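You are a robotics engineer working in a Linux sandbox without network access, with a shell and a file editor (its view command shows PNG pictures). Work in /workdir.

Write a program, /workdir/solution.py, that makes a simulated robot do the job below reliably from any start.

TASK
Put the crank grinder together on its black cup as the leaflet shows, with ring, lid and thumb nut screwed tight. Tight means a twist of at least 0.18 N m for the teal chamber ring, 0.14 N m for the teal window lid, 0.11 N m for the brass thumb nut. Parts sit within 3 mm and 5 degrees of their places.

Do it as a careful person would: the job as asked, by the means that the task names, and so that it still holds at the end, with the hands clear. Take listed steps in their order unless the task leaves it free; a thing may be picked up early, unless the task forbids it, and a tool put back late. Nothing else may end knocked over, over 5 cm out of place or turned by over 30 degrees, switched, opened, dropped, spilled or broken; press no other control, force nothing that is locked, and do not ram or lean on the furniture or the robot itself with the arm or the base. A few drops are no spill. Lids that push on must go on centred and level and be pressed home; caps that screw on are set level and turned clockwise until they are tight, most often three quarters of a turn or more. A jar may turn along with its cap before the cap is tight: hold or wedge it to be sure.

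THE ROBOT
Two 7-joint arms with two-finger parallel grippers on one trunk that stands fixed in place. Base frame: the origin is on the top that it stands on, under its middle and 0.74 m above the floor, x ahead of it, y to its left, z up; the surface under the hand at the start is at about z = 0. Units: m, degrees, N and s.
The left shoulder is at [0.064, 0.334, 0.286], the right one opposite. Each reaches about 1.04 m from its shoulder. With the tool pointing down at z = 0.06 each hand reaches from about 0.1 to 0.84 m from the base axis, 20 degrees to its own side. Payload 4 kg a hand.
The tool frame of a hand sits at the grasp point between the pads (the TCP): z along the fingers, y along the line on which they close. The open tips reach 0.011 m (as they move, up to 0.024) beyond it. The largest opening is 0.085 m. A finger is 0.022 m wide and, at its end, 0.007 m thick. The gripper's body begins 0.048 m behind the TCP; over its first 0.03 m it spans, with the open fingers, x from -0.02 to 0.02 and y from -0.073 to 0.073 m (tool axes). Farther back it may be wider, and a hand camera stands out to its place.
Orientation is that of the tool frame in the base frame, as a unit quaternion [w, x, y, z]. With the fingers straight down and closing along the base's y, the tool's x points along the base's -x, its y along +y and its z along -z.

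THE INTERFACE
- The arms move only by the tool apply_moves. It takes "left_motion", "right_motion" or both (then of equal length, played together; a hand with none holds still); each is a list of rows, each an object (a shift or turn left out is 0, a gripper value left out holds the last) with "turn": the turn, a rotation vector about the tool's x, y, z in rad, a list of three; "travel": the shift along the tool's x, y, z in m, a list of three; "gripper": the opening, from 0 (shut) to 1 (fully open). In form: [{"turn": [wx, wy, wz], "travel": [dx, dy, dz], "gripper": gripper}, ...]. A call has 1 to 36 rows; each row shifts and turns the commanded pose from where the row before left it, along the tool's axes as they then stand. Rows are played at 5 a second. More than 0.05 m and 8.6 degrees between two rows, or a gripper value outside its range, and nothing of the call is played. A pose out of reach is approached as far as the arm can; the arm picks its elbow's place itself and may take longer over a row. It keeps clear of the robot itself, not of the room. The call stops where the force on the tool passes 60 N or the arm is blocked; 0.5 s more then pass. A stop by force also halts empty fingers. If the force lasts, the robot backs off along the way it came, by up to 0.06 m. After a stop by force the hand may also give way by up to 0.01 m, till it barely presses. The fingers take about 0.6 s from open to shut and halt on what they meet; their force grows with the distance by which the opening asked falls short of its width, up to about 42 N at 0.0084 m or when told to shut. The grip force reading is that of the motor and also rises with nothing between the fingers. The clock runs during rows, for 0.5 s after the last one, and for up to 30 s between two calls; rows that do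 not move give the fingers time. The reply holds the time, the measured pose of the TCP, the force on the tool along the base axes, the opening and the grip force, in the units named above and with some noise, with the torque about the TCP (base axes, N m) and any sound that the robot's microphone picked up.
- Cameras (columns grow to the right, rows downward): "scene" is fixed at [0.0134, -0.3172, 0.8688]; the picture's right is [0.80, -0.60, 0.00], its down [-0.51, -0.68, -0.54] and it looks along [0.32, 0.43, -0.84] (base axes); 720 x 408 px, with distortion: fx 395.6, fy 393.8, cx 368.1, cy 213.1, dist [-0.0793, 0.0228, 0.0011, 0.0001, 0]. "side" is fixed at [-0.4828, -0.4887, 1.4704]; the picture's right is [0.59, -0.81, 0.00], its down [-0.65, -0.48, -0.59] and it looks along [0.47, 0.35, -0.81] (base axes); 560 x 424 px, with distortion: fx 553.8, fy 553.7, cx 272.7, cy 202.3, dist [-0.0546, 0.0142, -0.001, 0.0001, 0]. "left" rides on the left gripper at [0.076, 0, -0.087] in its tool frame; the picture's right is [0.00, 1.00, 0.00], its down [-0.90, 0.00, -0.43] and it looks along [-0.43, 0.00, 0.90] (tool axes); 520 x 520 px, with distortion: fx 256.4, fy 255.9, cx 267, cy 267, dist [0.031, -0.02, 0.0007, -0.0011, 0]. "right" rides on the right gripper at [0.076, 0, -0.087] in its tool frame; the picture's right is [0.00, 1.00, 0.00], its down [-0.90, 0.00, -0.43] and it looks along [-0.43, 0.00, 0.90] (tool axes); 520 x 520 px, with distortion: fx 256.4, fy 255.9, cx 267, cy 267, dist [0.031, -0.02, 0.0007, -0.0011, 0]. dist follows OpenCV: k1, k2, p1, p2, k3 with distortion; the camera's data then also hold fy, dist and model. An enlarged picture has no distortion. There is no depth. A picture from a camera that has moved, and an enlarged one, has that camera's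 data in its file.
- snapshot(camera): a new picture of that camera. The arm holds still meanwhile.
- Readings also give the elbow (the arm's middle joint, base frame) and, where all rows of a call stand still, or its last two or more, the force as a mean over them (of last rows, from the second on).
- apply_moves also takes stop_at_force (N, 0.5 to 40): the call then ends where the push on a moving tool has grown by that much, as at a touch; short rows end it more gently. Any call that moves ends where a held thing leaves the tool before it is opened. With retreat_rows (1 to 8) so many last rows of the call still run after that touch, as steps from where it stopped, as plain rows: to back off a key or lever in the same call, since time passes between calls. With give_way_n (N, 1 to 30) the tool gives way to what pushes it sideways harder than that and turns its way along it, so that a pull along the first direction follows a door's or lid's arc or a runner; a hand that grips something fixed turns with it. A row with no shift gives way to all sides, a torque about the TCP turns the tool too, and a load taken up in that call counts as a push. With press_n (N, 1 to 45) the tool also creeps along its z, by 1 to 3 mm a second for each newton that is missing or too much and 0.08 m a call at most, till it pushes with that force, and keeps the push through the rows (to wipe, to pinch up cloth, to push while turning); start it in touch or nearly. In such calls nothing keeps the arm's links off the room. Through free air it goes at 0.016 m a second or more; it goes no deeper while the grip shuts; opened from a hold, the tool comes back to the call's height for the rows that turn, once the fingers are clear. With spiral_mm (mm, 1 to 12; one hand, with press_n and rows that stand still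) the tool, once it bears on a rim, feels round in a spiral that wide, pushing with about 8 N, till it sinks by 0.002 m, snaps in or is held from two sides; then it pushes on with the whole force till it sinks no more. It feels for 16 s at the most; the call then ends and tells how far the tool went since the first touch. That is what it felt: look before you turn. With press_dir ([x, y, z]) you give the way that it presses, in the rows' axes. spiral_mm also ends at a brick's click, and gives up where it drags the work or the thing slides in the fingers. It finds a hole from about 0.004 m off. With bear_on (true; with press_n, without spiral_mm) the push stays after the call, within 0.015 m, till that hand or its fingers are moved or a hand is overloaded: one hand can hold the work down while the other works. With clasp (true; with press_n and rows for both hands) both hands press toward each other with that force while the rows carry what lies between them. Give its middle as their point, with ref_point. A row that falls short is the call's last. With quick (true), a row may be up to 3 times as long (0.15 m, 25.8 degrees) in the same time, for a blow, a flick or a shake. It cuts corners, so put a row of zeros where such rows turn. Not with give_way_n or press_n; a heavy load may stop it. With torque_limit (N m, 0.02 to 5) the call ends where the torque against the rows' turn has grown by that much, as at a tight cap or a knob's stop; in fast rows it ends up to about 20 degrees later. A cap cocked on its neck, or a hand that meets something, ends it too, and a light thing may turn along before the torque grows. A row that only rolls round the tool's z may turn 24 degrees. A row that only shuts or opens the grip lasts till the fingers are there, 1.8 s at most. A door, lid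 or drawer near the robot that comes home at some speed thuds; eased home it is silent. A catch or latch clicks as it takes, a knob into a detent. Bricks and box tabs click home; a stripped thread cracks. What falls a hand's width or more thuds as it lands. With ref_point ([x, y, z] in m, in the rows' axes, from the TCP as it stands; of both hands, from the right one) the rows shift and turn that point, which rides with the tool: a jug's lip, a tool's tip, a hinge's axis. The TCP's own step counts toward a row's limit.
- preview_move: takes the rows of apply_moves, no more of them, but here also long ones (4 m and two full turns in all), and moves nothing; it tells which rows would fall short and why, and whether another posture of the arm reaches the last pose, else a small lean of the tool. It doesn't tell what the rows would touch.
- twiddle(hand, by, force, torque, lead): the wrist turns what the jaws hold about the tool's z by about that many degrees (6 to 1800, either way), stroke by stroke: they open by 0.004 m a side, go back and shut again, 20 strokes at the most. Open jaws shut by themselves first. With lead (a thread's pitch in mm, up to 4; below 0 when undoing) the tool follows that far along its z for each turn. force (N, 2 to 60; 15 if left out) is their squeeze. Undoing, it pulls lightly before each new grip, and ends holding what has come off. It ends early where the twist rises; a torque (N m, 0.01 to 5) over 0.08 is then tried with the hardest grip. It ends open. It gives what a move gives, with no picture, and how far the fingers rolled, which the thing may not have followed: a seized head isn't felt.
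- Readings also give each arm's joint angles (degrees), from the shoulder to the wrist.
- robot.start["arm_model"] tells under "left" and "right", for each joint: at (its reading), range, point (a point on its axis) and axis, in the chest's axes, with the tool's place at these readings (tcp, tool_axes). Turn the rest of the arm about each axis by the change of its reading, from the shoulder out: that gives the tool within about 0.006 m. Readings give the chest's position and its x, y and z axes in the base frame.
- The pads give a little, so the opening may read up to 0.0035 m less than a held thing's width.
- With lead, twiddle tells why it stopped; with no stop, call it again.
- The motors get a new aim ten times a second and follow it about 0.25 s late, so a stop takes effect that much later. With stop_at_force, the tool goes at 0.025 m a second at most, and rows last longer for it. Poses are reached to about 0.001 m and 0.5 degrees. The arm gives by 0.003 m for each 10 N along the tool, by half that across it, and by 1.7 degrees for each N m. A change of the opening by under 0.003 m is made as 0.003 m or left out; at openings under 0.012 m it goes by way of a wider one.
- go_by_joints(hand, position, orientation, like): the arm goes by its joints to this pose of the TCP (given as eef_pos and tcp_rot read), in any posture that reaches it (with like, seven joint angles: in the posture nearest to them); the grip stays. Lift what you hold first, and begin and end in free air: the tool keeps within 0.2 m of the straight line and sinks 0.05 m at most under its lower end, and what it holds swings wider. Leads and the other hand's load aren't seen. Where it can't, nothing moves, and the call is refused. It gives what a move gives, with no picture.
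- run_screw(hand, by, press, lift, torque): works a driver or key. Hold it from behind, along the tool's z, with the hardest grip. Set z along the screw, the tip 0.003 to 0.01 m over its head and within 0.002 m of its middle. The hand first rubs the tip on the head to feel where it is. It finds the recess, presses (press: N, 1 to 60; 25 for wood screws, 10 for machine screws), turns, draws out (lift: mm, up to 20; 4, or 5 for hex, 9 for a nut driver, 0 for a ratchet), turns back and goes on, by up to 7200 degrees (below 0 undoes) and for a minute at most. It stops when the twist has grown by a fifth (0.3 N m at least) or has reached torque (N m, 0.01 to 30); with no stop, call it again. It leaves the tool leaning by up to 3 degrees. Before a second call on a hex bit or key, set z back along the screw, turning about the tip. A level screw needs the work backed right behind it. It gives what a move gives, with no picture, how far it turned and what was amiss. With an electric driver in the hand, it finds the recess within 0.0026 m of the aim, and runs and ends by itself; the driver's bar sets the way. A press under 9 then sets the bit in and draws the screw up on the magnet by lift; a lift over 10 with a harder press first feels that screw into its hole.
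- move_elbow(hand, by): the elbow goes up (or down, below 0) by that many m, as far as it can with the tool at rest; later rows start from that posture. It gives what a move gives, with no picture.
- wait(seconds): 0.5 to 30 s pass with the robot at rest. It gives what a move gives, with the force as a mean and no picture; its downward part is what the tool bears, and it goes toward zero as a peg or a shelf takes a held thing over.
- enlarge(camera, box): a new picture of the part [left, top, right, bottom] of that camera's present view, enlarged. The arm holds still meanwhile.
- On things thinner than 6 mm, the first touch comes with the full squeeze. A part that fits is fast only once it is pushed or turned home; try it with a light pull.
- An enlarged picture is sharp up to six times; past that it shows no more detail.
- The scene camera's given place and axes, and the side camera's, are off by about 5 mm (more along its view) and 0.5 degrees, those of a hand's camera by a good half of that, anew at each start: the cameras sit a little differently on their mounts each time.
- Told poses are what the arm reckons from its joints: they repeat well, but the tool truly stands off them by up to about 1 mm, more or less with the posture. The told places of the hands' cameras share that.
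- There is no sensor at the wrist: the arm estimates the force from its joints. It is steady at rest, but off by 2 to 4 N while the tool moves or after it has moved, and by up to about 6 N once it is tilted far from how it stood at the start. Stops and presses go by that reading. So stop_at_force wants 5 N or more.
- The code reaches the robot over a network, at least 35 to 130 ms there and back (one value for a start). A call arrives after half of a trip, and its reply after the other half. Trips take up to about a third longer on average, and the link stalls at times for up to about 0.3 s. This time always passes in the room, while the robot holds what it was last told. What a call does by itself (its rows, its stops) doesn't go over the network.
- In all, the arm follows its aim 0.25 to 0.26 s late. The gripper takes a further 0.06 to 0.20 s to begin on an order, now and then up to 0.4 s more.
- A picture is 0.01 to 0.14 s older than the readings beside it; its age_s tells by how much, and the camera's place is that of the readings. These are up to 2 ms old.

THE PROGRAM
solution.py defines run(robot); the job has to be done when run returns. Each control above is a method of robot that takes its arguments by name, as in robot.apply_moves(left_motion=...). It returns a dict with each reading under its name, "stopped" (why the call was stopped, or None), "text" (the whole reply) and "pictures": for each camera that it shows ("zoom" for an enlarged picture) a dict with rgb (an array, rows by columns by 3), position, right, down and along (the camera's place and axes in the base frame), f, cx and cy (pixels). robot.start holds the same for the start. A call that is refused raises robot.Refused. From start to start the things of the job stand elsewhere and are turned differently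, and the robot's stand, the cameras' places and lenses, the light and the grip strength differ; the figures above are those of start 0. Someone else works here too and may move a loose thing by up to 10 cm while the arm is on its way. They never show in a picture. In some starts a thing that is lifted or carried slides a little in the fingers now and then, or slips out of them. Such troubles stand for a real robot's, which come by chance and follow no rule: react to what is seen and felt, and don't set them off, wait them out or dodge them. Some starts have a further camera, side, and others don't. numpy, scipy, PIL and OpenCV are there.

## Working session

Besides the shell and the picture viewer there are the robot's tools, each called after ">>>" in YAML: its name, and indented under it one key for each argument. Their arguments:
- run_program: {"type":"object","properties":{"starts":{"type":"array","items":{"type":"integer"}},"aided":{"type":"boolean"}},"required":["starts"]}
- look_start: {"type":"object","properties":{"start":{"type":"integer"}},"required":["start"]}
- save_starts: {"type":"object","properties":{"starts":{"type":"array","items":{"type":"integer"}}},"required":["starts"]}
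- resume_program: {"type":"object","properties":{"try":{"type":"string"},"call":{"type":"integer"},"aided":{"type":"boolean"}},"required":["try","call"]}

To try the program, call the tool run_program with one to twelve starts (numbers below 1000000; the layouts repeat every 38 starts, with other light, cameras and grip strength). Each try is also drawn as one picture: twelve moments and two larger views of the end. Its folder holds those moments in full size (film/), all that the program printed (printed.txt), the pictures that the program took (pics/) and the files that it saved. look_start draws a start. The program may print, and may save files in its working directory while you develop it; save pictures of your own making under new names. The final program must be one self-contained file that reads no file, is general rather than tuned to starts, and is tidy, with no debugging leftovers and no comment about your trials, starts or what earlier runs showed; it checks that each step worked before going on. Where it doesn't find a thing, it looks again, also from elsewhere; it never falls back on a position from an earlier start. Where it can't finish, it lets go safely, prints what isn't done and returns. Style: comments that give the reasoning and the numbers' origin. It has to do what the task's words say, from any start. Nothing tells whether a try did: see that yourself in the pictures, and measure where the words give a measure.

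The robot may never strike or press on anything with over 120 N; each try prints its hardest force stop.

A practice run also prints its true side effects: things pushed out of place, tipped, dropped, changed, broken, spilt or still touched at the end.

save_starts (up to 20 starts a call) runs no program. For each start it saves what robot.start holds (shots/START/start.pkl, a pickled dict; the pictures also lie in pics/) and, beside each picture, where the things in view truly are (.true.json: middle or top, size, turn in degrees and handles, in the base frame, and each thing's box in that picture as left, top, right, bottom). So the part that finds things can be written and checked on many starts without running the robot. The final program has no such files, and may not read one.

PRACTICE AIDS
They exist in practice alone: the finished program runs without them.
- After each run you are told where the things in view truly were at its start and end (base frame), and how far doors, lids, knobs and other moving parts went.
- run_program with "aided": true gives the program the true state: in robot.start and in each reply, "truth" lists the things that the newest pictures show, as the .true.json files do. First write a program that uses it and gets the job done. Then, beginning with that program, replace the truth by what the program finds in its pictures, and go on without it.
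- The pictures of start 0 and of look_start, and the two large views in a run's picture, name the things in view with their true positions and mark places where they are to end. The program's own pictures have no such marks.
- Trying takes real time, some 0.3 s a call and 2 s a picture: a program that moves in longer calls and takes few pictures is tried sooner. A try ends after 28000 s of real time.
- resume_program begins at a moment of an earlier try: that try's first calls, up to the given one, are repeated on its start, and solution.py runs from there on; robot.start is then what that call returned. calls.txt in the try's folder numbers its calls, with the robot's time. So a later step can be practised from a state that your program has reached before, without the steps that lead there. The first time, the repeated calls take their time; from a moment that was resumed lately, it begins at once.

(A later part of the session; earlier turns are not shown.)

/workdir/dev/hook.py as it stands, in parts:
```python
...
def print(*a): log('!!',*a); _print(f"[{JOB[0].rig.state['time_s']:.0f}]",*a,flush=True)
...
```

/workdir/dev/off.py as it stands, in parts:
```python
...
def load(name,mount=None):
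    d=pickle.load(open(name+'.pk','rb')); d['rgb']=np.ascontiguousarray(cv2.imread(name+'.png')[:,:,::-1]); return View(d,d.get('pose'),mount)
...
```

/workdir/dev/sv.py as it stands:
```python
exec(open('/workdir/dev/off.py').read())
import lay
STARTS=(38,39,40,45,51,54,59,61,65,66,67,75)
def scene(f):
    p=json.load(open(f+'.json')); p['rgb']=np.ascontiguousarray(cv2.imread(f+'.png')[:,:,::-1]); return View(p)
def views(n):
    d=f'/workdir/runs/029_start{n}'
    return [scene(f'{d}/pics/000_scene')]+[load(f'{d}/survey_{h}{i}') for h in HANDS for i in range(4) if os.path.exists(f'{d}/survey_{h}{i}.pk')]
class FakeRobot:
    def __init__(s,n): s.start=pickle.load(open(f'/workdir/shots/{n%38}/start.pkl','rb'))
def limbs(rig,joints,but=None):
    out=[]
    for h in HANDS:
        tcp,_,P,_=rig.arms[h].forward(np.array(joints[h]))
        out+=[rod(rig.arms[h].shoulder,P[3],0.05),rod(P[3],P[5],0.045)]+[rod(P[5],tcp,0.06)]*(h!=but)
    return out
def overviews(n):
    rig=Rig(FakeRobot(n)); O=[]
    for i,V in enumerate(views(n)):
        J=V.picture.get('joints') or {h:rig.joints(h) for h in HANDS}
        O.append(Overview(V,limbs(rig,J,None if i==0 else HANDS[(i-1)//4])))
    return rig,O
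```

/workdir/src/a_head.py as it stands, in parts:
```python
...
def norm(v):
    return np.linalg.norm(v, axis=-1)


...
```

```bash
cd /workdir; cat src/j_hands.py src/k_build.py
```

```text
# ---------------------------------------------------------------- picking and setting down

# Where things may be stood: between the arms and before the leaflet, so on the table.
SITES = np.stack(np.meshgrid(np.arange(0.14, 0.47, 0.02), np.arange(-0.2, 0.21, 0.02), [0.0]), -1).reshape(-1, 3)
# A push that means a touch; the reading wanders by up to 4 N while the arm moves.
TOUCH = 6.0
# The jaws open this much wider than a part, to come down round it and to let go of it.
APPROACH, LET_GO = 0.018, 0.014


class Handling(Bench):
    """Taking parts up and standing them down again."""

    def grasp(self, grip, spot, yaw, pitch=0.0):
        """The pads meet the part 6 mm behind their tips, but their corner stays 1.5 mm off the table."""
        point, lean = spot.place(grip.point), np.radians(pitch)
        point[2] = max(point[2], 0.0015 + 0.006 * np.cos(lean) + 0.011 * abs(np.sin(lean)))
        return grip_pose(point, yaw, pitch, grip.width, 0.006)

    def ways_to_take(self, part, spot):
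        """Grip, yaw and pitch for each way. The jaws close along a level line, which on a tilted
        round part has to be the one across its axis."""
        axis, ways = spot.axes[:, 2], []
        stands = spot.tilt < STANDING
        for grip in (part.grip, part.spare) if part is CRANK else (part.grip if stands else part.spare,):
            if not grip.round:
                yaws = heading(spot.axes[:, 1]) + vec(90, -90) if abs(spot.axes[2, 1]) < 0.3 else []
            else:
                yaws = heading(axis) + (np.arange(0, 360, 10.0) if abs(axis[2]) > 0.97 else vec(0, 180))
            ways += [(grip, yaw, pitch) for yaw in yaws for pitch in (range(-36, 37, 12) if stands else range(-66, 67, 6))]
        return ways

    def pick(self, part):
        """Takes a loose part and lifts it over the others. Returns the hand, and whether that holds
        it ready to be put on: by its own grip, with both upright."""
        rig = self.rig
        for _ in range(5):
            if part not in self.spots:
                self.locate(part)
            spot = self.spots[part]
            ways = self.ways_to_take(part, spot)
            goals = [self.grasp(grip, spot, yaw, pitch) for grip, yaw, pitch in ways]
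            poses = np.array([[shifted(goal, (OVERHEAD + 0.014 - way[0].point[2]) * UP), goal] for way, goal in zip(ways, goals)])
            # The nearer the hand is to the part's axis, the more upright it can stand the part down.
            askew = np.degrees(np.arccos(np.clip(-axes_of(poses[:, 1])[:, :, 2] @ spot.axes[:, 2], -1, 1)))
            ready = np.array([grip is part.grip and pitch == 0 and spot.tilt < STANDING for grip, _, pitch in ways])
            bonus = self.sight(poses[:, 0], spot.point, part) + 7 * ready - askew / 5
            hand, row = self.go(HANDS, poses, ways[0][0].width + APPROACH, self.others(part), bonus)
            fit = self.eyes.fit(hand, part, [spot], 0.008, leeway(part))
            if fit.support < (SEEN if spot.tilt < STANDING else GLIMPSED):
                self.locate(part, near=spot.point)
                continue
            seen = self.spots[part] = Spot(np.r_[fit.spot.point[:2], spot.point[2]], fit.spot.axes)
            grip, yaw, pitch = ways[row]
            goal = self.grasp(grip, seen, yaw + wrap(seen.yaw - spot.yaw) * ready[row], pitch)
            rig.set_gap(hand, grip.width + APPROACH)
            rig.line(hand, raised(goal, rig.aims[hand][2]))
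            rig.settle(hand)
            if not rig.line(hand, goal, 0.005, stop_at_force=2 * TOUCH):
                rig.set_gap(hand, SHUT)
                if self.grips(hand, grip.width):
                    self.held[hand] = part, self.spots.pop(part).within(rig.pose(hand))
                    rig.shift(hand, OVERHEAD * UP, 0.012)
                    return hand, ready[row]
                rig.set_gap(hand, grip.width + APPROACH)
            self.rise(hand)
            self.locate(part, near=spot.point)
        raise Trouble(f"the {part.name} could not be picked up")

    def grips(self, hand, width):
        """The pads give by up to 3.5 mm."""
        return -0.0035 < self.rig.gap(hand) - width < 0.0025

    def empty(self, hand):
        """Whether the fingers have shut on nothing: the thinnest grip is the rotor's 12 mm collar."""
        return self.rig.gap(hand) < 0.003

    def top(self, parts):
        return max([part.top(self.spots[part]) for part in parts] + [OVERHEAD])

    def rise(self, hand):
        """Straight up until the finger tips are over everything near them, and fully open."""
        point = self.rig.aims[hand][:3]
        near = [part for part, spot in self.spots.items() if norm((spot.point - point)[:2]) < 0.09]
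        self.rig.shift(hand, max(self.top(near) + 0.012 + reach(self.rig.gap(hand)) - point[2], 0) * UP, 0.015)
        self.rig.set_gap(hand, FULL_GAP)
        self.rig.settle(hand)

    def carried(self, hand):
        return self.held[hand][1].carried(self.rig.pose(hand))

    def regard(self, hand):
        """Measures how the part sits in the fingers; returns whether it could. The part can only
        slide along the pads and turn about the line between them."""
        part, guess = self.held[hand][0], self.carried(hand)
        if self.empty(hand):
            raise Trouble(f"the {part.name} has left the fingers")
        closing = axes_of(self.rig.pose(hand))[:, 1]
        for scope in (1, 3):
            guesses = guess.variants(0.003 * np.arange(-scope, scope + 1), np.arange(-12 * scope, 12 * scope + 1, 3.0)[:, None] * closing)
            fit = self.eyes.fit(hand, part, guesses, 0.003 * scope, leeway(part, 0.002, 0.05))
            if fit.support >= SEEN:
                self.held[hand] = part, fit.spot.within(self.rig.pose(hand))
                return True
        return False

    def lower(self, hand, goal):
        """Lowers the held part toward the pose, 2 mm past it at most, until it touches. Returns
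        how far above the pose the hand came to rest."""
        rig = self.rig
        rig.settle(hand)
        height = np.inf
        # A stop counts once a second push gets no farther: the force reading can stop a move by itself.
        while rig.line(hand, shifted(goal, -0.002 * UP), 0.0015, stop_at_force=TOUCH) and rig.pose(hand)[2] < height - 0.001:
            height = rig.pose(hand)[2]
            if height < goal[2] + 0.001:
                break
        return rig.pose(hand)[2] - goal[2]

    def release(self, hand):
        part, spot = self.held[hand][0], self.carried(hand)
        self.rig.set_gap(hand, self.rig.gap(hand) + LET_GO)
        del self.held[hand]
        self.record(part, standing(spot.point, spot.yaw if part is CRANK else 0.0))

    def placing(self, hand, point, yaw, lean):
        """The pose that rests the held part on the point, as upright as it gets with the hand
        leaning by `lean` at most."""
        part, inside = self.held[hand]
        pose = inside.level(point, yaw)
        if norm(pose[4:]) > lean:
            pose[4:] *= lean / norm(pose[4:])
            spot = inside.carried(pose)
            pose[:3] += part.resting(spot.axes, point).point - spot.point
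        return pose

    def land(self, hand, point, lean=90.0):
        """Brings the held part down from above the point until it rests there, and leaves it."""
        part = self.held[hand][0]
        self.regard(hand)
        goal = self.placing(hand, point, self.rig.aims[hand][3], lean)
        self.rig.line(hand, shifted(goal, 0.012 * UP), 0.01)
        self.lower(hand, goal)
        tilt = self.carried(hand).tilt
        self.release(hand)
        self.record(part, Spot(np.r_[self.spots[part].point[:2], point[2]], self.spots[part].axes))
        self.rise(hand)
        if tilt > STANDING:
            self.locate(part, near=point)

    def set_down(self, hand, points, bonus):
        """Stands the held part on the best of the points. The hand's bulk keeps it from leaning by
        more than 45 to 70 degrees; a part that is then past standing on its edge falls upright."""
        self.regard(hand)
        needed = norm(self.held[hand][1].level(points[0], 0.0)[4:])
        leans = [90.0] * (needed < 66) + [lean for lean in range(72, 29, -6) if lean < needed]
        ways = [(index, yaw, lean) for index in range(len(points)) for yaw in np.arange(0, 360, 30.0) for lean in leans]
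        goals = [self.placing(hand, points[index], yaw, lean) for index, yaw, lean in ways]
        poses = np.array([[shifted(goal, height * UP) for height in (OVERHEAD, 0.001)] for goal in goals])
        bonus = np.array([bonus[index] - max(needed - lean, 0) / 3 for index, _, lean in ways])
        index, _, lean = ways[self.go([hand], poses, self.rig.gap(hand) + LET_GO, self.spots, bonus)[1]]
        self.land(hand, points[index], lean)

    def room(self, points, parts):
        """Distance of points on the table from the furniture and these parts."""
        return np.min([thing(points + 0.005 * UP) for thing in self.obstacles(parts) + self.rig.body], 0)

    def put_aside(self, hand):
        """Stands the held part in a free place that the arms reach upright, 6 cm clear of the work."""
        room = self.room(SITES, self.spots)
        if self.built:
            room = np.minimum(room, norm(SITES - self.site) - 0.06)
        marks = 150 * np.minimum(room, 0.08) - 20 * norm(SITES - vec(0.3, 0, 0))
        best = np.argsort(-marks)[:16]
        self.set_down(hand, SITES[best], marks[best])

    def fetch(self, part):
        """Gets the part into a hand, ready to be put on; one that lies over or in a tight corner
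        goes by way of a free place. Returns the hand."""
        for _ in range(5):
            hand, ready = self.pick(part)
            if ready:
                return hand
            self.put_aside(hand)
        raise Trouble(f"the {part.name} can't be taken upright")


# ---------------------------------------------------------------- building the stack

# The wrist rolls 175 degrees to either side of having its camera away from the shoulder.
HALF_STROKE = 140.0
# The arm gives 1 mm for 1.8 N, so a pose 4 mm too low presses with about 7 N.
PRESS = 0.004
# Pitches of the holding hand. At 80 degrees its body clears the table with the pads 60 mm up.
STACK_PITCH, KNOB_PITCH = 80.0, 85.0


def stack_grip(point, yaw):
    return grip_pose(point, yaw, STACK_PITCH, CUP.width, 0.01)


def knob_grip(site, yaw):
    """The holder faces the shaft across the knob, with its 22 mm pads just over the crank's arm."""
    return grip_pose(site + (CRANK.seat + 0.02) * UP - CRANK_ARM * toward(yaw), yaw, KNOB_PITCH, KNOB_WIDTH, 0.01)


class Building(Handling):
    """Choosing where to build, and putting each part on."""

    def bearing(self, hand):
        return heading(self.site - self.rig.arms[hand].shoulder)

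    def holds(self, part, site):
        """Ways for one hand to hold the stack from the side while the other turns the part: the
        holder's poses short of and at its grip, and each holder's bonus.

        The cup turns on the table long before a thread is tight, and the jaws are too bulky to
        take it there, so for ring and lid the stack is lifted, as little as will do. For the nut
        it is the crank's knob that has to be held."""
        rig = self.rig
        extras = [0.0] if part is NUT else [0.0, 0.015, 0.03, 0.05]
        ways = np.array([(yaw, extra) for yaw in np.arange(0, 360, 10.0) for extra in extras])
        grips = np.array([knob_grip(site, yaw) if part is NUT else stack_grip(site + (0.06 + extra) * UP, yaw) for yaw, extra in ways])
        tops = np.array([[pose_at(site + 0.125 * UP, yaw + turn) for turn in range(-45, 46, 15)] for yaw, _ in ways])
        bonus = []
        for holder in HANDS:
            turner = OTHER[holder]
            # The two forearms and upper arms, the last twelve balls of each, have to pass each other too.
            (a, a_radii), (b, b_radii) = (rig.arms[hand].balls(rig.arms[hand].upright(poses, hand == holder), FULL_GAP)
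                                          for hand, poses in ((holder, grips), (turner, tops[:, 3])))
            apart = (norm(a[:, -12:, None] - b[:, None, -12:]) - a_radii[-12:, None] - b_radii[-12:]).min((1, 2))
            marks = np.repeat(rig.rate(turner, tops[::len(extras)], RING.width + LET_GO, self.furniture), len(extras))
            bonus.append(np.where(apart > 0.03, marks + 30 * np.minimum(apart, 0.15) - 100 * ways[:, 1] - 19.5, -np.inf))
        return np.array([[backed(grip, 0.06), grip] for grip in grips]), np.array(bonus)

    def rate_site(self, site):
        """The least of the marks for the work that is done there, 15 at best."""
        marks = []
        loose = self.obstacles(self.others(CUP))
        for hand in HANDS:
            yaws = heading(site - self.rig.arms[hand].shoulder) + np.linspace(-HALF_STROKE, HALF_STROKE, 15)
            poses = np.array([[pose_at(site + height * UP, yaw) for yaw in yaws for height in (0.045, 0.14)]])
            marks.append(self.rig.rate(hand, poses, RING.width + LET_GO, loose)[0])
        for part, obstacles in ((RING, loose), (NUT, self.furniture)):
            poses, bonus = self.holds(part, site)
            marks.append((np.array([self.rig.rate(hand, poses, FULL_GAP, obstacles, flip=True) for hand in HANDS]) + bonus).max())
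        return min(marks) - 150 * max(0.065 - self.room(site, self.others(CUP)), 0)

    def choose_site(self):
        """The cup's own place if there is room to work there, else the first place that has."""
        site, best = self.site, self.rate_site(self.site) + 1
        order = 20 * norm(SITES - vec(0.3, 0, 0)) - 150 * np.minimum(self.room(SITES, self.others(CUP)), 0.075)
        for other in SITES[np.argsort(order)[:40]]:
            if best > 9.5:
                break
            site, best = max((site, best), (other, self.rate_site(other)), key=lambda pair: pair[1])
        if best == -np.inf:
            raise Trouble("there is no place where both arms can work")
        return site

    def place_cup(self):
        if CUP not in self.spots:
            self.locate(CUP)
        site = self.choose_site()
        if norm(site - self.spots[CUP].point) > 0.001 or self.spots[CUP].tilt > 0:
            hand = self.fetch(CUP) if self.spots[CUP].tilt > STANDING else self.pick(CUP)[0]
            self.set_down(hand, site[None], [0.0])
        self.built = [CUP]

    def see_stack(self, hand):
        """Measures where the stack stands."""
        fit = self.eyes.fit(hand, self.marker, [self.spots[self.marker]], 0.008, leeway(self.marker))
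        if not self.convincing(fit, self.marker):
            raise Trouble("the stack is not where it was")
        self.record(self.marker, standing(np.r_[fit.spot.point[:2], self.spots[self.marker].point[2]]))
        return fit

    def shaft_yaw(self, fit):
        """The turn of the rotor's square, from the picture in which the stack was measured."""
        tracer, yaws = Tracer(fit.tracer.view, SHAFT), np.arange(0, 90, 1.0)
        scores = [np.sqrt(np.minimum(tracer.profiles(standing(self.spots[ROTOR].point, yaw), 1)[3], 0.15)).mean() for yaw in yaws]
        return yaws[np.argmax(scores)]

    def deliveries(self, hand):
        """For each yaw the poses beside the stack (low, high, and with the camera over the stack)
        and over it."""
        part, inside = self.held[hand]
        top, aside = self.top(self.built) + 0.012, 0.08 + CRANK_ARM * (part is CRANK)
        return np.array([[inside.level(self.site + height * UP - back * toward(yaw), yaw)
                          for height, back in ((OVERHEAD, aside), (top, aside), (top, 0.07), (top, 0))]
                         for yaw in self.bearing(hand) + np.arange(HALF_STROKE, -HALF_STROKE - 1, -20)])

    def put_on(self, part):
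        """Sets a part on the stack; one with a thread gets its first turn with that."""
        rig, hand = self.rig, self.fetch(part)
        poses = self.deliveries(hand)
        # A thread gets the longest first stroke from the first of the yaws.
        row = self.go([hand], poses, part.width + LET_GO, self.built, -0.05 * np.arange(len(poses)))[1]
        rig.glide(hand, polyline(poses[row, :3], 0.015))
        for _ in range(4):
            fit = self.see_stack(hand)
            if not self.regard(hand) or self.carried(hand).tilt > 15:
                raise Trouble(f"the {part.name} has shifted too far in the fingers")
            inside, aside = self.held[hand][1], rig.aims[hand].copy()
            yaw, top = aside[3], max(self.carried(hand).point[2], self.top(self.built) + 0.01)
            if part is CRANK:
                yaw += wrap(self.shaft_yaw(fit) - inside.carried(inside.level(self.site, yaw)).yaw, 90.0)
            rig.line(hand, inside.level(self.site + top * UP, yaw), 0.015)
            rig.settle(hand)
            rig.line(hand, inside.level(self.site + (top - 0.007) * UP, yaw), 0.004)
            # A part that misses its bore or pin stands at least 3 mm high.
            if self.lower(hand, inside.level(self.site + (part.seat + part.thread) * UP, yaw)) < 0.002:
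                break
            rig.shift(hand, (top - self.carried(hand).point[2]) * UP, 0.005)
            rig.line(hand, aside, 0.015)
        else:
            raise Trouble(f"the {part.name} does not go on")
        if self.empty(hand):
            raise Trouble(f"the {part.name} has left the fingers")
        if part.thread:
            self.spots[part] = self.carried(hand)
            self.built.append(part)
            self.turn(hand, -HALF_STROKE - wrap(rig.aims[hand][3] - self.bearing(hand)))
            self.release(hand)
        else:
            self.release(hand)
            self.rise(hand)
            self.check(hand, part)
            self.built.append(part)

    def see_top(self, hand, part):
        """Measures the place, height and tilt of a part on the stack."""
        if part is CRANK:
            # Until the nut holds it, the crank hangs toward its knob by 5 to 10 degrees.
            guesses = [guess for yaw in np.arange(0, 360, 6.0) for guess in
                       standing(self.site + part.seat * UP, yaw).variants(turns=np.outer([0, 5, 10], toward(yaw + 90)))]
        else:
            guesses = standing(self.site + part.seat * UP).variants(np.arange(-0.002, part.thread + 0.0041, 0.002))
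        fit = self.eyes.fit(hand, part, guesses, 0.005, leeway(part, 0.003, 0.03))
        if not self.convincing(fit, part):
            raise Trouble(f"the {part.name} is not seen on the stack")
        return fit.spot

    def check(self, hand, part):
        """The task allows 3 mm and 5 degrees; a fit is good to 1 mm and 1 degree."""
        spot = self.see_top(hand, part)
        # A loose crank hangs askew; one that has missed its square stands 8 mm high.
        height, tilt = (0.004, 14) if part is CRANK and NUT not in self.built else (0.002, 4)
        if abs(spot.point[2] - part.seat) > height or spot.tilt > tilt:
            raise Trouble(f"the {part.name} does not sit home")
        self.spots[part] = standing(self.site + part.seat * UP, spot.yaw)

    def turn(self, hand, angle):
        """Turns the held part about its own axis while pressing it down."""
        rig, axis = self.rig, self.carried(hand).point
        pressed = shifted(rig.aims[hand], -PRESS * UP)
        stopped = rig.glide(hand, [turned(pressed, axis, step) for step in np.linspace(0, angle, int(abs(angle) / 8) + 2)])
        rig.relax(hand)
        if stopped:
            raise Trouble(f"turning was stopped: {stopped}")
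```

```bash
cd /workdir; cat src/l_screw.py src/m_job.py; cat dev/hook.py dev/aid.py dev/resume.py dev/build.sh
```

```text
# ---------------------------------------------------------------- screwing

class Screwing(Building):
    """Running threads down with one hand and tightening them with two."""

    def roll_to(self, hand, yaw):
        """Rolls the open, upright hand to the yaw, the way round that the wrist allows."""
        rig = self.rig
        rig.line(hand, pose_at(rig.aims[hand][:3], rig.aims[hand][3]))
        angle = wrap(yaw - self.bearing(hand)) - wrap(rig.aims[hand][3] - self.bearing(hand))
        count = int(abs(angle) / 20) + 1
        rig.play(hand, [{"turn": [0.0, 0.0, -np.radians(angle) / count]}] * count + [{}])
        rig.settle(hand)

    def hover(self, hands, yaws, alone=True):
        """Brings one of the hands over the stack, at one of the yaws."""
        poses = np.array([[pose_at(self.site + (self.top(self.built) + 0.03) * UP, yaw)] for yaw in yaws])
        return self.go(hands, poses, FULL_GAP, self.spots, alone=alone)[0]

    def take_top(self, hand, part):
        """Shuts the fingers, which stand round or over the top part, on it. Returns how far it
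        stands above its seat."""
        rig = self.rig
        guesses = standing(self.site + part.seat * UP).variants(np.arange(-0.002, part.thread + 0.0041, 0.002))
        fit = self.eyes.fit(hand, part, guesses, 0.005, leeway(part, 0.003))
        if fit.support < SEEN:
            raise Trouble(f"the {part.name} is not seen on the stack")
        self.record(part, fit.spot)
        rig.set_gap(hand, part.width + LET_GO)
        goal = self.grasp(part.grip, fit.spot, rig.aims[hand][3])
        rig.line(hand, raised(goal, rig.aims[hand][2]))
        rig.line(hand, goal, 0.008)
        rig.set_gap(hand, SHUT)
        if not self.grips(hand, part.width):
            rig.set_gap(hand, part.width + LET_GO)
            raise Trouble(f"the fingers missed the {part.name}")
        self.held[hand] = part, fit.spot.within(rig.pose(hand))
        return fit.spot.point[2] - part.seat

    def run_down(self, part):
        """Screws with one hand until the part sinks no more. The table's friction holds the stack
        against a free thread, and lets it turn along once the part is seated."""
        near = [hand for hand in HANDS if norm(self.rig.aims[hand][:3] - self.spots[part].point) < 0.05]
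        hand = near[0] if near else self.hover(HANDS, range(0, 360, 30))
        lead, heights = part.pitch * 2 * HALF_STROKE / 360, [np.inf, np.inf]
        for _ in range(int(part.thread / lead) + 5):
            self.roll_to(hand, self.bearing(hand) + HALF_STROKE)
            heights.append(self.take_top(hand, part))
            self.turn(hand, -2 * HALF_STROKE)
            self.release(hand)
            if heights[-1] < 0.3 * lead or heights[-3] - heights[-1] < 0.5 * lead:
                break
        self.rise(hand)
        if heights[-1] > part.thread - 0.001:
            self.built.remove(part)
            raise Trouble(f"the {part.name}'s thread does not catch")

    def take_stations(self, part):
        """Brings the holder up to the stack from the side and the turner over it, with its camera
        away from the holder. Returns them and the holder's grip."""
        self.refresh()
        poses, bonus = self.holds(part, self.site)
        gap = KNOB_WIDTH + 0.025 if part is NUT else FULL_GAP
        holder, row = self.go(HANDS, poses, gap, self.others(*self.built), bonus, flip=True)
        self.rig.set_gap(holder, gap)
        grip = poses[row, 1]
        return holder, self.hover([OTHER[holder]], [grip[3] + 40], alone=False), grip

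    def back_off(self, holder):
        self.rig.set_gap(holder, self.rig.gap(holder) + 0.025)
        self.rig.line(holder, backed(self.rig.aims[holder], 0.06), 0.015)

    def wind(self, turner, sweep, piece, twist):
        """Turns clockwise piece by piece, and yields the twists that were felt so far."""
        axis, felt = self.carried(turner).point, []
        for _ in range(int(sweep / piece)):
            self.rig.glide(turner, [turned(self.rig.aims[turner], axis, -piece * share) for share in (0.5, 1)])
            felt.append(twist())
            yield felt

    def tighten(self, part):
        """Tightens the ring against the cup or the lid against the ring, with the stack lifted."""
        rig = self.rig
        holder, turner, grip = self.take_stations(part)
        # The pads are 22 mm broad: at these heights on the stack they touch the one part below.
        pad = 0.002 if part is RING else 0.03
        self.take_top(turner, part)
        rig.shift(turner, ((grip - stack_grip(self.site, grip[3]))[2] - pad) * UP, 0.008)
        if not self.regard(turner):
            raise Trouble("the stack has shifted in the fingers")
        rig.line(holder, stack_grip(self.carried(turner).point + (pad - part.seat) * UP, grip[3]), 0.01)
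        rig.set_gap(holder, SHUT)
        if not self.grips(holder, CUP.width):
            raise Trouble("the holding hand missed the stack")
        for stroke in range(6):
            if stroke:
                rig.set_gap(turner, part.width + LET_GO)
                self.roll_to(turner, grip[3] + 40)
                rig.set_gap(turner, SHUT)
            rig.call("wait", seconds=0.5)
            rest = rig.state[turner + "_torque"][2]
            # The turning wrist reads up to 0.2 N m too much, so it takes 0.65 N m once, or 0.38 N m
            # for 12 degrees on end: that is where a weak grip slips on the rim.
            if any(felt[-1] > 0.65 or sum(felt[-6:]) > 6 * 0.38
                   for felt in self.wind(turner, 80, 2, lambda: rig.state[turner + "_torque"][2] - rest)):
                break
        else:
            raise Trouble(f"the {part.name} does not get tight")
        self.back_off(holder)
        self.land(turner, self.site + part.seat * UP)
        self.check(turner, part)
        self.park(turner)
        self.park(holder)

    def present_knob(self, turner, yaw):
        """Brings the knob round to face a holder with that yaw: the seated nut takes the crank
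        along. Returns the yaw that the holder then needs."""
        for _ in range(6):
            self.see_stack(turner)
            self.spots[CRANK] = standing(self.site + CRANK.seat * UP, self.see_top(turner, CRANK).yaw)
            ahead = (self.spots[CRANK].yaw - yaw - 170) % 360 - 10
            if ahead < 10:
                return yaw + ahead
            self.roll_to(turner, self.bearing(turner) + min(ahead / 2, HALF_STROKE))
            self.take_top(turner, NUT)
            self.turn(turner, -min(ahead, 2 * HALF_STROKE))
            self.release(turner)
            self.rise(turner)
        raise Trouble("the knob does not come round")

    def centre_crank(self, holder, turner):
        """The square leaves the crank 5.3 degrees of play either way. With the rotor pressed still,
        the knob goes to one end of it and back to the middle, and 3 degrees on for the cage's slack."""
        rig = self.rig
        rig.shift(turner, -PRESS * UP)
        for angle in (-14, 8.3):
            rig.glide(holder, [turned(rig.aims[holder], self.site, angle * share) for share in np.linspace(0, 1, 6)[1:]])

    def tighten_nut(self):
        """Tightens the nut against the crank. Jaws that stand loosely round the knob, as a cage,
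        bear a plain force, and that force times the crank's arm is the twist."""
        rig = self.rig
        holder, turner, grip = self.take_stations(NUT)
        grip = knob_grip(self.site, self.present_knob(turner, grip[3]))
        rig.line(holder, backed(grip, 0.035), 0.01)
        rig.line(holder, grip, 0.007)
        rig.set_gap(holder, SHUT)
        if not self.grips(holder, KNOB_WIDTH):
            raise Trouble("the holding hand missed the knob")

        def twist():
            return CRANK_ARM * np.cross(toward(rig.pose(holder)[3]), rig.state[holder + "_wrist_force"])[2]

        most = 0.0
        for stroke in range(5):
            # Short strokes with the jaws across the crank: slipping pads would let the nut walk out.
            self.roll_to(turner, grip[3] + 22)
            rest = twist()
            self.take_top(turner, NUT)
            if not stroke:
                self.centre_crank(holder, turner)
                rig.set_gap(holder, KNOB_WIDTH + 0.004)
                rig.call("wait", seconds=0.5)
                rest = twist()
            for felt in self.wind(turner, 45, 5, lambda: twist() - rest):
                most = max(most, felt[-1])
                if most > 0.22:
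                    break
            rig.relax(turner)
            self.release(turner)
            if most > 0.22:
                break
        self.back_off(holder)
        self.rise(turner)
        if most < 0.13:
            raise Trouble("the nut does not get tight")
        self.check(turner, NUT)
        self.check(turner, CRANK)
        self.park(turner)
        self.park(holder)


# ---------------------------------------------------------------- the job

TRIES = 6


class Job(Screwing):
    """The leaflet's steps in their order, and what is done when one goes wrong."""

    def mount(self, part):
        if not self.built:
            self.place_cup()
        if part not in self.built:
            self.put_on(part)
        if part.thread:
            self.run_down(part)
            self.tighten_nut() if part is NUT else self.tighten(part)

    def let_go(self):
        """Stands down what the hands hold and takes them out of the way."""
        rig = self.rig
        for hand in HANDS:
            if axes_of(rig.aims[hand])[2, 2] > -0.5:
                # A holder may bear the lifted stack, so the turner takes that over first.
                if OTHER[hand] in self.held:
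                    rig.set_gap(OTHER[hand], SHUT)
                self.back_off(hand)
        for hand, (part, _) in list(self.held.items()):
            spot = self.carried(hand)
            if self.empty(hand):
                del self.held[hand]
                self.record(part, standing(spot.point * LEVEL + part.seat * (part in self.built) * UP, spot.yaw))
            elif part not in self.built:
                rig.shift(hand, max(self.top(self.built) + 0.012 - spot.point[2], 0) * UP, 0.005)
                self.put_aside(hand)
            elif spot.point[2] > part.seat + part.thread + 0.005:
                self.land(hand, self.site + part.seat * UP)
            else:
                self.release(hand)
        for hand in HANDS:
            if axes_of(rig.aims[hand])[2, 2] < -0.5:
                self.rise(hand)
        for hand in sorted(HANDS, key=lambda hand: axes_of(rig.aims[hand])[2, 2]):
            self.park(hand)

    def lies_on_stack(self, part):
        """Looks for a part that has come to rest on the stack, level or askew."""
        hand = self.look_at(self.site + self.top(self.built) * UP, 0.1)
        heights = np.arange(part.seat, self.top(self.built) + 0.008, 0.004)
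        leans = [(0, 0, 0)] + [lean * toward(yaw) for lean in (10, 20) for yaw in np.arange(0, 360, 45.0)]
        yaws = np.arange(0, 360, 10.0) if part is CRANK else [0.0]
        guesses = [guess for yaw in yaws for guess in standing(self.site, yaw).variants(heights, [10 * toward(yaw + 90.0)] if part is CRANK else leans)]
        fit = self.eyes.fit(hand, part, guesses, 0.02, leeway(part, 0.003, 0.08))
        if fit.support >= SEEN:
            self.spots[part] = fit.spot
        return fit.support >= SEEN

    def recover(self, part):
        """Frees the hands, and finds the stack and the part in question anew."""
        self.let_go()
        loose = part in self.spots and part not in self.built
        if self.built:
            if loose and norm((self.spots[part].point - self.site)[:2]) < 0.05 and self.lies_on_stack(part):
                return
            self.locate(self.marker, near=self.site)
            if self.built == [CUP]:
                self.built = []
        if loose:
            self.locate(part, near=self.spots[part].point * LEVEL)

    def assemble(self):
        """Returns the parts that are not done."""
        for index, part in enumerate(ORDER):
            for attempt in range(TRIES):
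                try:
                    if attempt:
                        self.recover(part)
                    if not self.explored:
                        self.explore()
                    self.mount(part)
                    break
                except Trouble as trouble:
                    print(f"At the {part.name}: {trouble}.")
            else:
                return ORDER[index:]
        return ()


def run(robot):
    job = Job(robot)
    left = job.assemble()
    if not left:
        print("The grinder is assembled and its three threads are tight.")
        return
    try:
        job.let_go()
    except Trouble as trouble:
        print(f"Letting go: {trouble}.")
    print("Not done: " + ", ".join(part.name for part in left) + ".")
import traceback, os
JOB=[None]; K=[0]; TRUTH={}; LOG=open('log.txt','w'); _print=print
def log(*a):
    j=JOB[0]; _print(f"[{j.rig.state['time_s']:.0f}]" if j else '',*a,flush=True,file=LOG)
def print(*a): log('!!',*a); _print(f"[{JOB[0].rig.state['time_s']:.0f}]",*a,flush=True)
def mm(v): return np.round(np.array(v)*1000,1)
def tr(*names):
    return ' '.join(f"{n}{tuple(TRUTH[n]['centre'])}y{TRUTH[n]['yaw']:.0f}t{TRUTH[n]['tilt']}z{TRUTH[n]['foot_top_z'][0]}" for n in names if n in TRUTH)
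def wrapm(cls,name,before=None,after=None):
    f=getattr(cls,name)
    def g(self,*a,**k):
        if before: before(self,*a,**k)
        r=f(self,*a,**k)
        if after: after(r,self,*a,**k)
        return r
    setattr(cls,name,g)
def nm(a): return [getattr(x,'name',None) or (np.round(x,3).tolist() if isinstance(x,(np.ndarray,float)) and np.size(x)<7 else x if isinstance(x,(str,int)) else '.') for x in a]
NCALL=[0]
def _call(r,s,name,**k):
    NCALL[0]+=1
    for t in r.get('truth') or []:
        for n in NAMES:
            if t['name'].endswith(n) or (n=='screen' and 'screen' in t['name']) or (n=='plate' and 'plate' in t['name']): TRUTH[n]=t
    if r.get('stopped'): log('   stopped:',r['stopped'][:100],'call',NCALL[0])
    for l in r.get('text','').split('\n'):
        if 'sound' in l.lower() or 'thud' in l or 'click' in l or 'crack' in l: log('   SOUND',l[:120])
wrapm(Rig,'call',after=_call)
def _fit(r,s,hand,part,guesses,*a):
    K[0]+=1; v=r.tracer.view; n=f'v{K[0]:03d}_{part.name}'
    dump(v.picture,n,pose=v.tool,mount=s.mounts.get(hand),gap=r.tracer.gap,spot=tuple(r.spot),guesses=[tuple(g) for g in guesses],part=part.name,args=a,truth=dict(TRUTH))
    t=TRUTH.get(part.name); e=''
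    if t: e=f" true-err {mm(r.spot.point-(np.array(t['centre'])*LEVEL-(0.0205*toward(t['yaw']) if part is CRANK else 0)+t['foot_top_z'][0]*UP))} t{t['tilt']}"+(f" dyaw {wrap(r.spot.yaw-t['yaw']):.1f}" if part is CRANK else '')
    log(f' fit {n} {hand[0]} su {r.support:.2f} at {mm(r.spot.point)} tilt {r.spot.tilt:.1f}'+e)
wrapm(Eyes,'fit',after=_fit)
wrapm(Eyes,'calibrate',after=lambda r,s,h,f:log('mount',h,mm(s.mounts[h])))
def _init(r,s,robot): JOB[0]=s
wrapm(Bench,'__init__',after=_init)
def _ov(r,s,hand):
    K[0]+=1; dump(r.view.picture,f'v{K[0]:03d}_wide',pose=r.view.tool,mount=s.eyes.mounts.get(hand),joints={h:s.rig.joints(h) for h in HANDS},hand=hand,truth=dict(TRUTH))
wrapm(Bench,'overview',after=_ov)
def state(s,name):
    pickle.dump(dict(spots={p.name:tuple(v) for p,v in s.spots.items()},built=[p.name for p in s.built],held={h:(p.name,tuple(v)) for h,(p,v) in s.held.items()},mounts=s.eyes.mounts,aims=s.rig.aims,furn=FURN,
        first={h:({k:v for k,v in f.picture.items() if k!='rgb'},f.tool) for h,f in s.eyes.first.items()},call=NCALL[0],model=s.rig.robot.start['arm_model'],reading={k:v for k,v in s.rig.state.items() if k not in('pictures',)}),open(f'state_{NCALL[0]}_{name}.pk','wb'))
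FURN={}
_fl,_fc=find_leaflet,find_cartons
def find_leaflet(o): r=_fl(o); FURN['leaflet']=r; log('leaflet',r); return r
def find_cartons(o,f): r=_fc(o,f); FURN['cartons']=r; log('cartons',[(c[:2].round(3).tolist(),round(y),np.round(z[:2],2).tolist()) for c,y,z in r]); return r
for n in ('place_cup','put_on','run_down','tighten','tighten_nut','recover'):
    wrapm(Job,n,before=lambda s,*a,n=n,**k:(log('##',n,nm(a),'call',NCALL[0]),state(s,n+''.join('_'+x.name for x in a if hasattr(x,'name')))))
for n in ('pick','put_aside','locate','let_go','lies_on_stack'):
    wrapm(Job,n,before=lambda s,*a,n=n,**k:log('#',n,nm(a)))
wrapm(Job,'choose_site',after=lambda r,s:log('site',r,'cup',s.site))
wrapm(Bench,'go',after=lambda r,s,*a,**k:log('  go',r[0],np.round(s.rig.pose(r[0]),3),'q',s.rig.joints(r[0]).round().astype(int)))
wrapm(Job,'lower',before=lambda s,h,p:log('  lower from',mm(s.carried(h).point-p),'miss',mm(s.rig.miss(h))),after=lambda r,s,h,p:log('  lowered',mm(s.carried(h).point-p),'F',s.rig.state[h+'_wrist_force']))
wrapm(Job,'grips',after=lambda r,s,h,w:log('  gap',h,mm(s.rig.gap(h)),'N',s.rig.state[h+'_grip_force'],r))
wrapm(Job,'take_top',after=lambda r,s,h,p,*a:log('  top height',mm(r),tr(p.name,'cup') if p is not NUT else tr('nut','crank','rotor')))
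_wind=Job.wind
def wind(s,t,sweep,piece,twist):
    h=OTHER[t]; W=[]; f=lambda v:' '.join(f'{x:.2f}' for x in v); nut=s.held[t][0] is NUT
    def rd():
        F,T=(np.array(s.rig.state[h+n]) for n in ('_wrist_force','_torque'))
        W.append((-T[2]-np.cross(s.rig.pose(h)[:3]-s.site,F)[2],s.rig.gap(t),s.rig.gap(h)))
    def truth():
        if 'truth' in s.rig.robot.start: s.rig.call('snapshot',camera=t); log('  truth',tr('cup','ring','lid') if not nut else tr('nut','crank','rotor'))
    truth(); rd(); felt=[]
    try:
        for felt in _wind(s,t,sweep,piece,twist):
            rd(); yield felt
    finally:
        w=np.array(W); log('  wind',f(felt),'' if nut else '\n   holder '+f(w[1:,0]-w[0,0]),'\n     gaps',*mm(w[[0,-1],1]),'| h',*mm(w[[0,-1],2])); truth()
Job.wind=wind
_run=run
def run(robot):
    t0=time.time()
    try: _run(robot)
    except Exception: _print(traceback.format_exc()[-600:]); log(traceback.format_exc())
    print('END calls',NCALL[0],'real',round(time.time()-t0),'cpu',round(time.process_time()))

import pickle, time
np.set_printoptions(precision=4, suppress=True, linewidth=170)
def thing(T,n): return [t for t in T if n in t['name']][0]
NAMES=['cup','screen','ring','plate','rotor','lid','crank','nut']
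def true_furniture(T):
    out=[]
    for t in T:
        c=np.array(t['centre'])
        if t['name']=='leaflet': out.append(easel(c*[1,1,0]-0.099*toward(t['yaw']+90.),t['yaw']+90.))
        if 'carton' in t['name']: out.append(block(c,float(t['yaw']),t['size']))
    return out
def dump(pic,name,**extra):
    cv2.imwrite(name+'.png',pic['rgb'][:,:,::-1]); d={k:v for k,v in pic.items() if k!='rgb'}; d.update(extra); pickle.dump(d,open(name+'.pk','wb'))

def restore(robot,f):
    d=pickle.load(open(f,'rb')); P={p.name:p for p in ORDER}
    robot.start['arm_model']=d['model']
    j=Job.__new__(Job); JOB[0]=j; j.rig=Rig(robot); j.rig.aims=d['aims']; e=j.eyes=Eyes.__new__(Eyes); e.rig=j.rig; e.mounts=d['mounts']
    e.first={h:View(dict(p,rgb=np.zeros((520,520,3),np.uint8)),t,e.mounts.get(h)) for h,(p,t) in d['first'].items()}
    j.spots={P[n]:Spot(*v) for n,v in d['spots'].items()}; j.built=[P[n] for n in d['built']]; j.held={h:(P[n],Spot(*v)) for h,(n,v) in d['held'].items()}
    foot,yaw,_=d['furn']['leaflet']; FURN.update(d['furn']); j.furniture=[easel(foot-0.004*toward(yaw),yaw)]+[block(*b) for b in d['furn']['cartons']]; NCALL[0]=d['call']; K[0]=d['call']
    j.explored=True
    return j
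#!/bin/bash
# usage: dev/build.sh [extra dev files]  -> solution.py
cd /workdir; cat src/[a-y]_*.py "$@" > solution.py; python3 -m py_compile solution.py && wc -l solution.py
```

```bash
cd /workdir; for s in 0 39 65 13 16 29 2 21; do echo "== $s"; grep -n -B4 "left the tool" runs/034_start$s/log.txt | cut -c1-150 | grep -v "^--" | grep -E "stopped|##|# |gap" | head -20; done; cat dev/st.py; cat dev/t_plan.py; cat dev/off.py
```

```text
== 0
66-[240] # pick ['screen']
69-[260]   gap left 48.5 N 41.6 True
70:[266]    stopped: stopped in row 23 (left hand): the held thing left the tool; the commanded pose is now the measured  call 167
== 39
127-[487] # pick ['rotor']
130-[504]   gap right 12.0 N 21.9 True
131:[506]    stopped: stopped in row 4 (right hand): the held thing left the tool; the commanded pose is now the measured  call 291
== 65
99-[404] # pick ['plate']
102-[415]   gap left 48.9 N 43.5 True
103:[419]    stopped: stopped in row 9 (left hand): the held thing left the tool; the commanded pose is now the measured o call 233
== 13
== 16
56-[201]   gap left 55.5 N 42.1 True
58:[206]    stopped: stopped in row 11 (left hand): the held thing left the tool; the commanded pose is now the measured  call 117
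119-[419]   gap left 55.2 N 42.4 True
121:[421]    stopped: stopped in row 7 (left hand): the held thing left the tool; the commanded pose is now the measured o call 240
297-[1054] # pick ['crank']
300-[1066]   gap left 18.0 N 42.4 True
301:[1068]    stopped: stopped in row 5 (left hand): the held thing left the tool; the commanded pose is now the measured o call 617
== 29
218-[810] # pick ['nut']
221-[819]   gap left 19.9 N 27.8 True
222:[822]    stopped: stopped in row 5 (left hand): the held thing left the tool; the commanded pose is now the measured o call 531
235-[847] # pick ['nut']
238-[855]   gap left 19.5 N 27.6 True
239:[857]    stopped: stopped in row 1 (left hand): the held thing left the tool; the commanded pose is now the measured o call 559
== 2
50-[176] # pick ['cup']
53-[190]   gap right 55.6 N 21.7 True
54:[192]    stopped: stopped in row 4 (right hand): the held thing left the tool; the commanded pose is now the measured  call 108
100-[310] # pick ['ring']
103-[322]   gap right 55.1 N 22.4 True
104:[324]    stopped: stopped in row 4 (right hand): the held thing left the tool; the commanded pose is now the measured  call 187
145-[486]   gap left 55.9 N 21.9 True
147:[488]    stopped: stopped in row 7 (left hand): the held thing left the tool; the commanded pose is now the measured o call 279
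== 21
exec(open('/workdir/dev/sv.py').read())
JOB=[None]; FURN={}; NCALL=[0]; K=[0]
exec(open('/workdir/dev/resume.py').read())
def mm(v): return np.round(np.array(v)*1000,1)
class R: pass
def offline(f):
    d=pickle.load(open(f,'rb')); r=R(); r.start=d['reading']; j=restore(r,f); j.rig.reachable=lambda *a:True
    return j
def teleport(j,hand,pose,q=None):
    q=j.rig.arms[hand].upright(pose) if q is None else q
    j.rig.state[hand+'_joint angles']=q.tolist(); j.rig.aims[hand]=pose.copy(); j.rig.state[hand+'_eef_pos']=pose[:3].tolist()
    x,y,z,w=Rotation.from_matrix(axes_of(pose)).as_quat(); j.rig.state[hand+'_tcp_rot']=[w,x,y,z]
exec(open('/workdir/dev/sv.py').read())
def job(n):
    J=Job(FakeRobot(n)); T=lay.truth(n); J.furniture=true_furniture(T)
    for p in ORDER:
        t=[t for t in T if p.name in t['name']]
        if t: t=t[0]; J.spots[p]=standing(np.array(t['centre'])*LEVEL-(0.0205*toward(t['yaw']) if p is CRANK else 0),t['yaw'] if p is CRANK else 0.)
    return J
if __name__=='__main__':
  for n in ([int(a) for a in sys.argv[1:]] or range(38)):
    J=job(n); t0=time.time(); s=f'{n} '
    if CUP not in J.spots: print(n,'no cup'); continue
    site=J.choose_site(); s+=f'cup {J.site[:2].round(2)} {J.rate_site(J.site):.1f} -> {site[:2].round(2)} {J.rate_site(site):.1f} ({time.time()-t0:.1f}s)'
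    for p in ORDER:
        if p not in J.spots: s+=f' {p.name}:?'; continue
        if p is not CUP: J.spots[CUP]=standing(site); J.built=[q for q in ORDER[:ORDER.index(p)]]
        for q in J.built: J.spots[q]=standing(site+q.seat*UP)
        ways,poses,bonus=J.grasps(p,J.spots[p]); m=np.array([J.rig.rate(h,poses,p.width+.018,J.obstacles(J.others(p))) for h in HANDS]); tot=m+bonus; i,j=np.unravel_index(tot.argmax(),m.shape)
        if ways[j,1] or tot[i,j]<9: s+=f' {p.name}:{"LR"[i]}{ways[j,1]:.0f}/{m[i,j]:.1f}/{tot[i,j]:.1f}'
    print(s)
import glob,sys,os,pickle,json,time
for f in sorted(glob.glob('/workdir/src/[a-y]_*.py')): exec(compile(open(f).read(),f,'exec'))
exec(open('/workdir/dev/aid.py').read())
sys.path.insert(0,'/workdir/dev'); from mont import mont
def load(name,mount=None):
    d=pickle.load(open(name+'.pk','rb')); d['rgb']=np.ascontiguousarray(cv2.imread(name+'.png')[:,:,::-1]); return View(d,d.get('pose'),mount)
def overlay(view,shape,spot,gap=None,k=1,gamma=0.7,text=''):
    im=cv2.resize(view.rgb[:,:,::-1],None,fx=k,fy=k,interpolation=cv2.INTER_CUBIC); im=(255*(im/255.)**gamma).astype(np.uint8)
    for u in view.project(spot.place(shape.points[shape.visible(view,spot,gap)])): cv2.circle(im,tuple(np.int32(((u+.5)*k-.5)*16)),12,(0,0,255) if im[...,2].mean()<1.3*im[...,1].mean() else (0,255,0),-1,cv2.LINE_AA,4)
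    cv2.putText(im,text,(4,22),0,0.7,(0,255,255),2)
    return im
```

```bash
cd /workdir; cat > /tmp/sl.py <<'E'
import glob,pickle,numpy as np
for s in (0,39,65,13,16,29,2,21):
    out=[]
    for f in sorted(glob.glob(f'runs/034_start{s}/v*.pk')):
        d=pickle.load(open(f,'rb'))
        if 'args' in d and d['gap']<0.06 and abs(d['args'][1][3]-0.05)<1e-9:
            g=d['guesses'][len(d['guesses'])//2]; p=d['spot']
            out.append(f"{d['part']}:{(p[0][2]-g[0][2])*1000:.1f}/{np.linalg.norm((p[0]-g[0])[:2])*1000:.1f}/{np.degrees(np.arccos(min(1,p[1][:,2]@g[1][:,2]))):.0f}")
    print(s,' '.join(out))
E
python3 /tmp/sl.py; for s in 0 39 65 16 29 2; do echo "== $s"; grep -A8 "left the tool" runs/034_start$s/log.txt | cut -c1-170 | grep -E "stopped|SOUND|fit" | head -8; done
```

```text
0 cup:0.4/0.5/0 cup:0.0/0.3/0
39 cup:0.2/1.1/0 cup:0.5/0.5/0 screen:-0.2/0.9/0 ring:0.6/0.8/0 ring:-0.3/0.8/0 ring:0.0/0.8/0 plate:-2.2/0.6/0
65 screen:-0.3/0.2/1 ring:-0.1/0.7/0 ring:0.1/0.2/0 ring:0.3/0.1/0
13 cup:0.4/0.9/0 cup:-0.0/0.4/0 screen:-0.5/0.6/0 screen:0.6/0.4/0 screen:0.3/1.0/0 ring:0.3/0.4/0 ring:-0.1/0.3/0 ring:-0.2/1.4/1 plate:0.3/0.1/0 rotor:0.0/0.8/1 lid:-0.2/0.4/0 lid:0.2/0.7/0 lid:-0.4/0.1/1 crank:-3.0/2.9/3 nut:-0.3/0.2/1
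16 cup:-0.0/0.6/0 cup:0.2/0.1/0 cup:-0.2/0.2/0 screen:-2.8/0.5/0 ring:0.3/0.2/0 ring:-0.3/0.6/0 ring:0.2/0.1/0 plate:0.5/0.5/0 rotor:-0.1/0.4/0 lid:0.1/0.2/0 lid:-0.1/0.4/0 lid:-0.2/0.5/0 lid:-0.2/0.5/0 lid:0.2/0.3/0 crank:-1.2/0.3/1 crank:1.0/1.4/1 crank:0.6/1.0/1 crank:0.7/0.5/1 crank:0.1/1.0/1 crank:-1.4/0.8/1 crank:0.7/0.3/1 crank:-0.1/0.8/1 crank:0.1/1.6/4 nut:3.3/1.0/1
29 cup:-0.1/0.7/0 cup:-0.2/1.9/1 cup:-1.2/0.5/1 screen:-0.1/1.1/0 ring:0.8/0.4/0 ring:0.3/0.6/0 ring:0.6/0.5/0 ring:-0.2/1.0/0 ring:0.1/0.2/0 plate:-0.0/0.1/0 rotor:-0.1/0.8/0 lid:0.5/0.6/0 lid:0.2/0.2/0 lid:-1.0/0.2/0 crank:-0.2/0.2/1 nut:0.0/0.6/1 nut:0.5/0.2/1 nut:-0.2/0.7/1
2 cup:-0.0/0.2/0 cup:0.2/0.2/0 screen:-0.4/0.7/0 screen:0.1/0.5/1 screen:0.2/0.7/0 ring:0.2/0.6/0 ring:0.5/0.9/0 ring:-0.9/0.8/0 plate:0.9/0.8/0 rotor:-0.9/0.1/0 lid:-4.5/0.4/1 lid:0.5/0.8/0 lid:-1.1/0.6/0 crank:1.1/0.9/3 nut:0.2/0.4/1
21 cup:0.1/0.7/0 cup:0.0/0.8/0 screen:-0.4/0.6/0 screen:-0.1/0.2/0 screen:0.7/0.2/0 ring:0.5/0.6/0
== 0
[266]    stopped: stopped in row 23 (left hand): the held thing left the tool; the commanded pose is now the measured  call 167
== 39
[506]    stopped: stopped in row 4 (right hand): the held thing left the tool; the commanded pose is now the measured  call 291
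[521]  fit v053_plate l su 0.88 at [399.2  -1.   45.8] tilt 0.0 true-err [0.2 0.  0.8] t0
== 65
[419]    stopped: stopped in row 9 (left hand): the held thing left the tool; the commanded pose is now the measured o call 233
[439]  fit v044_ring r su 0.91 at [301.9 188.   16.2] tilt 0.0 true-err [0.9 0.  0.2] t0
== 16
[206]    stopped: stopped in row 11 (left hand): the held thing left the tool; the commanded pose is now the measured  call 117
[421]    stopped: stopped in row 7 (left hand): the held thing left the tool; the commanded pose is now the measured o call 240
[451]  fit v049_ring l su 0.90 at [ 218.4 -101.7   16.4] tilt 0.0 true-err [-0.6 -0.7  0.4] t0
[1068]    stopped: stopped in row 5 (left hand): the held thing left the tool; the commanded pose is now the measured o call 617
[1086]  fit v103_lid l su 0.82 at [217.2 -95.5  45.2] tilt 0.0 true-err [ 0.2 -0.5  0.2] t0
== 29
[822]    stopped: stopped in row 5 (left hand): the held thing left the tool; the commanded pose is now the measured o call 531
[839]  fit v101_lid l su 0.72 at [423.9  19.7  44.2] tilt 0.0 true-err [-0.1 -0.3 -0.8] t0
[857]    stopped: stopped in row 1 (left hand): the held thing left the tool; the commanded pose is now the measured o call 559
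[874]  fit v106_lid l su 0.74 at [423.9  19.9  44.4] tilt 0.0 true-err [-0.1 -0.1 -0.6] t0
== 2
[192]    stopped: stopped in row 4 (right hand): the held thing left the tool; the commanded pose is now the measured  call 108
[324]    stopped: stopped in row 4 (right hand): the held thing left the tool; the commanded pose is now the measured  call 187
[488]    stopped: stopped in row 7 (left hand): the held thing left the tool; the commanded pose is now the measured o call 279
[514]  fit v054_ring l su 0.72 at [247.  -53.4  15.6] tilt 0.0 true-err [ 0.   0.6 -0.4] t0
```

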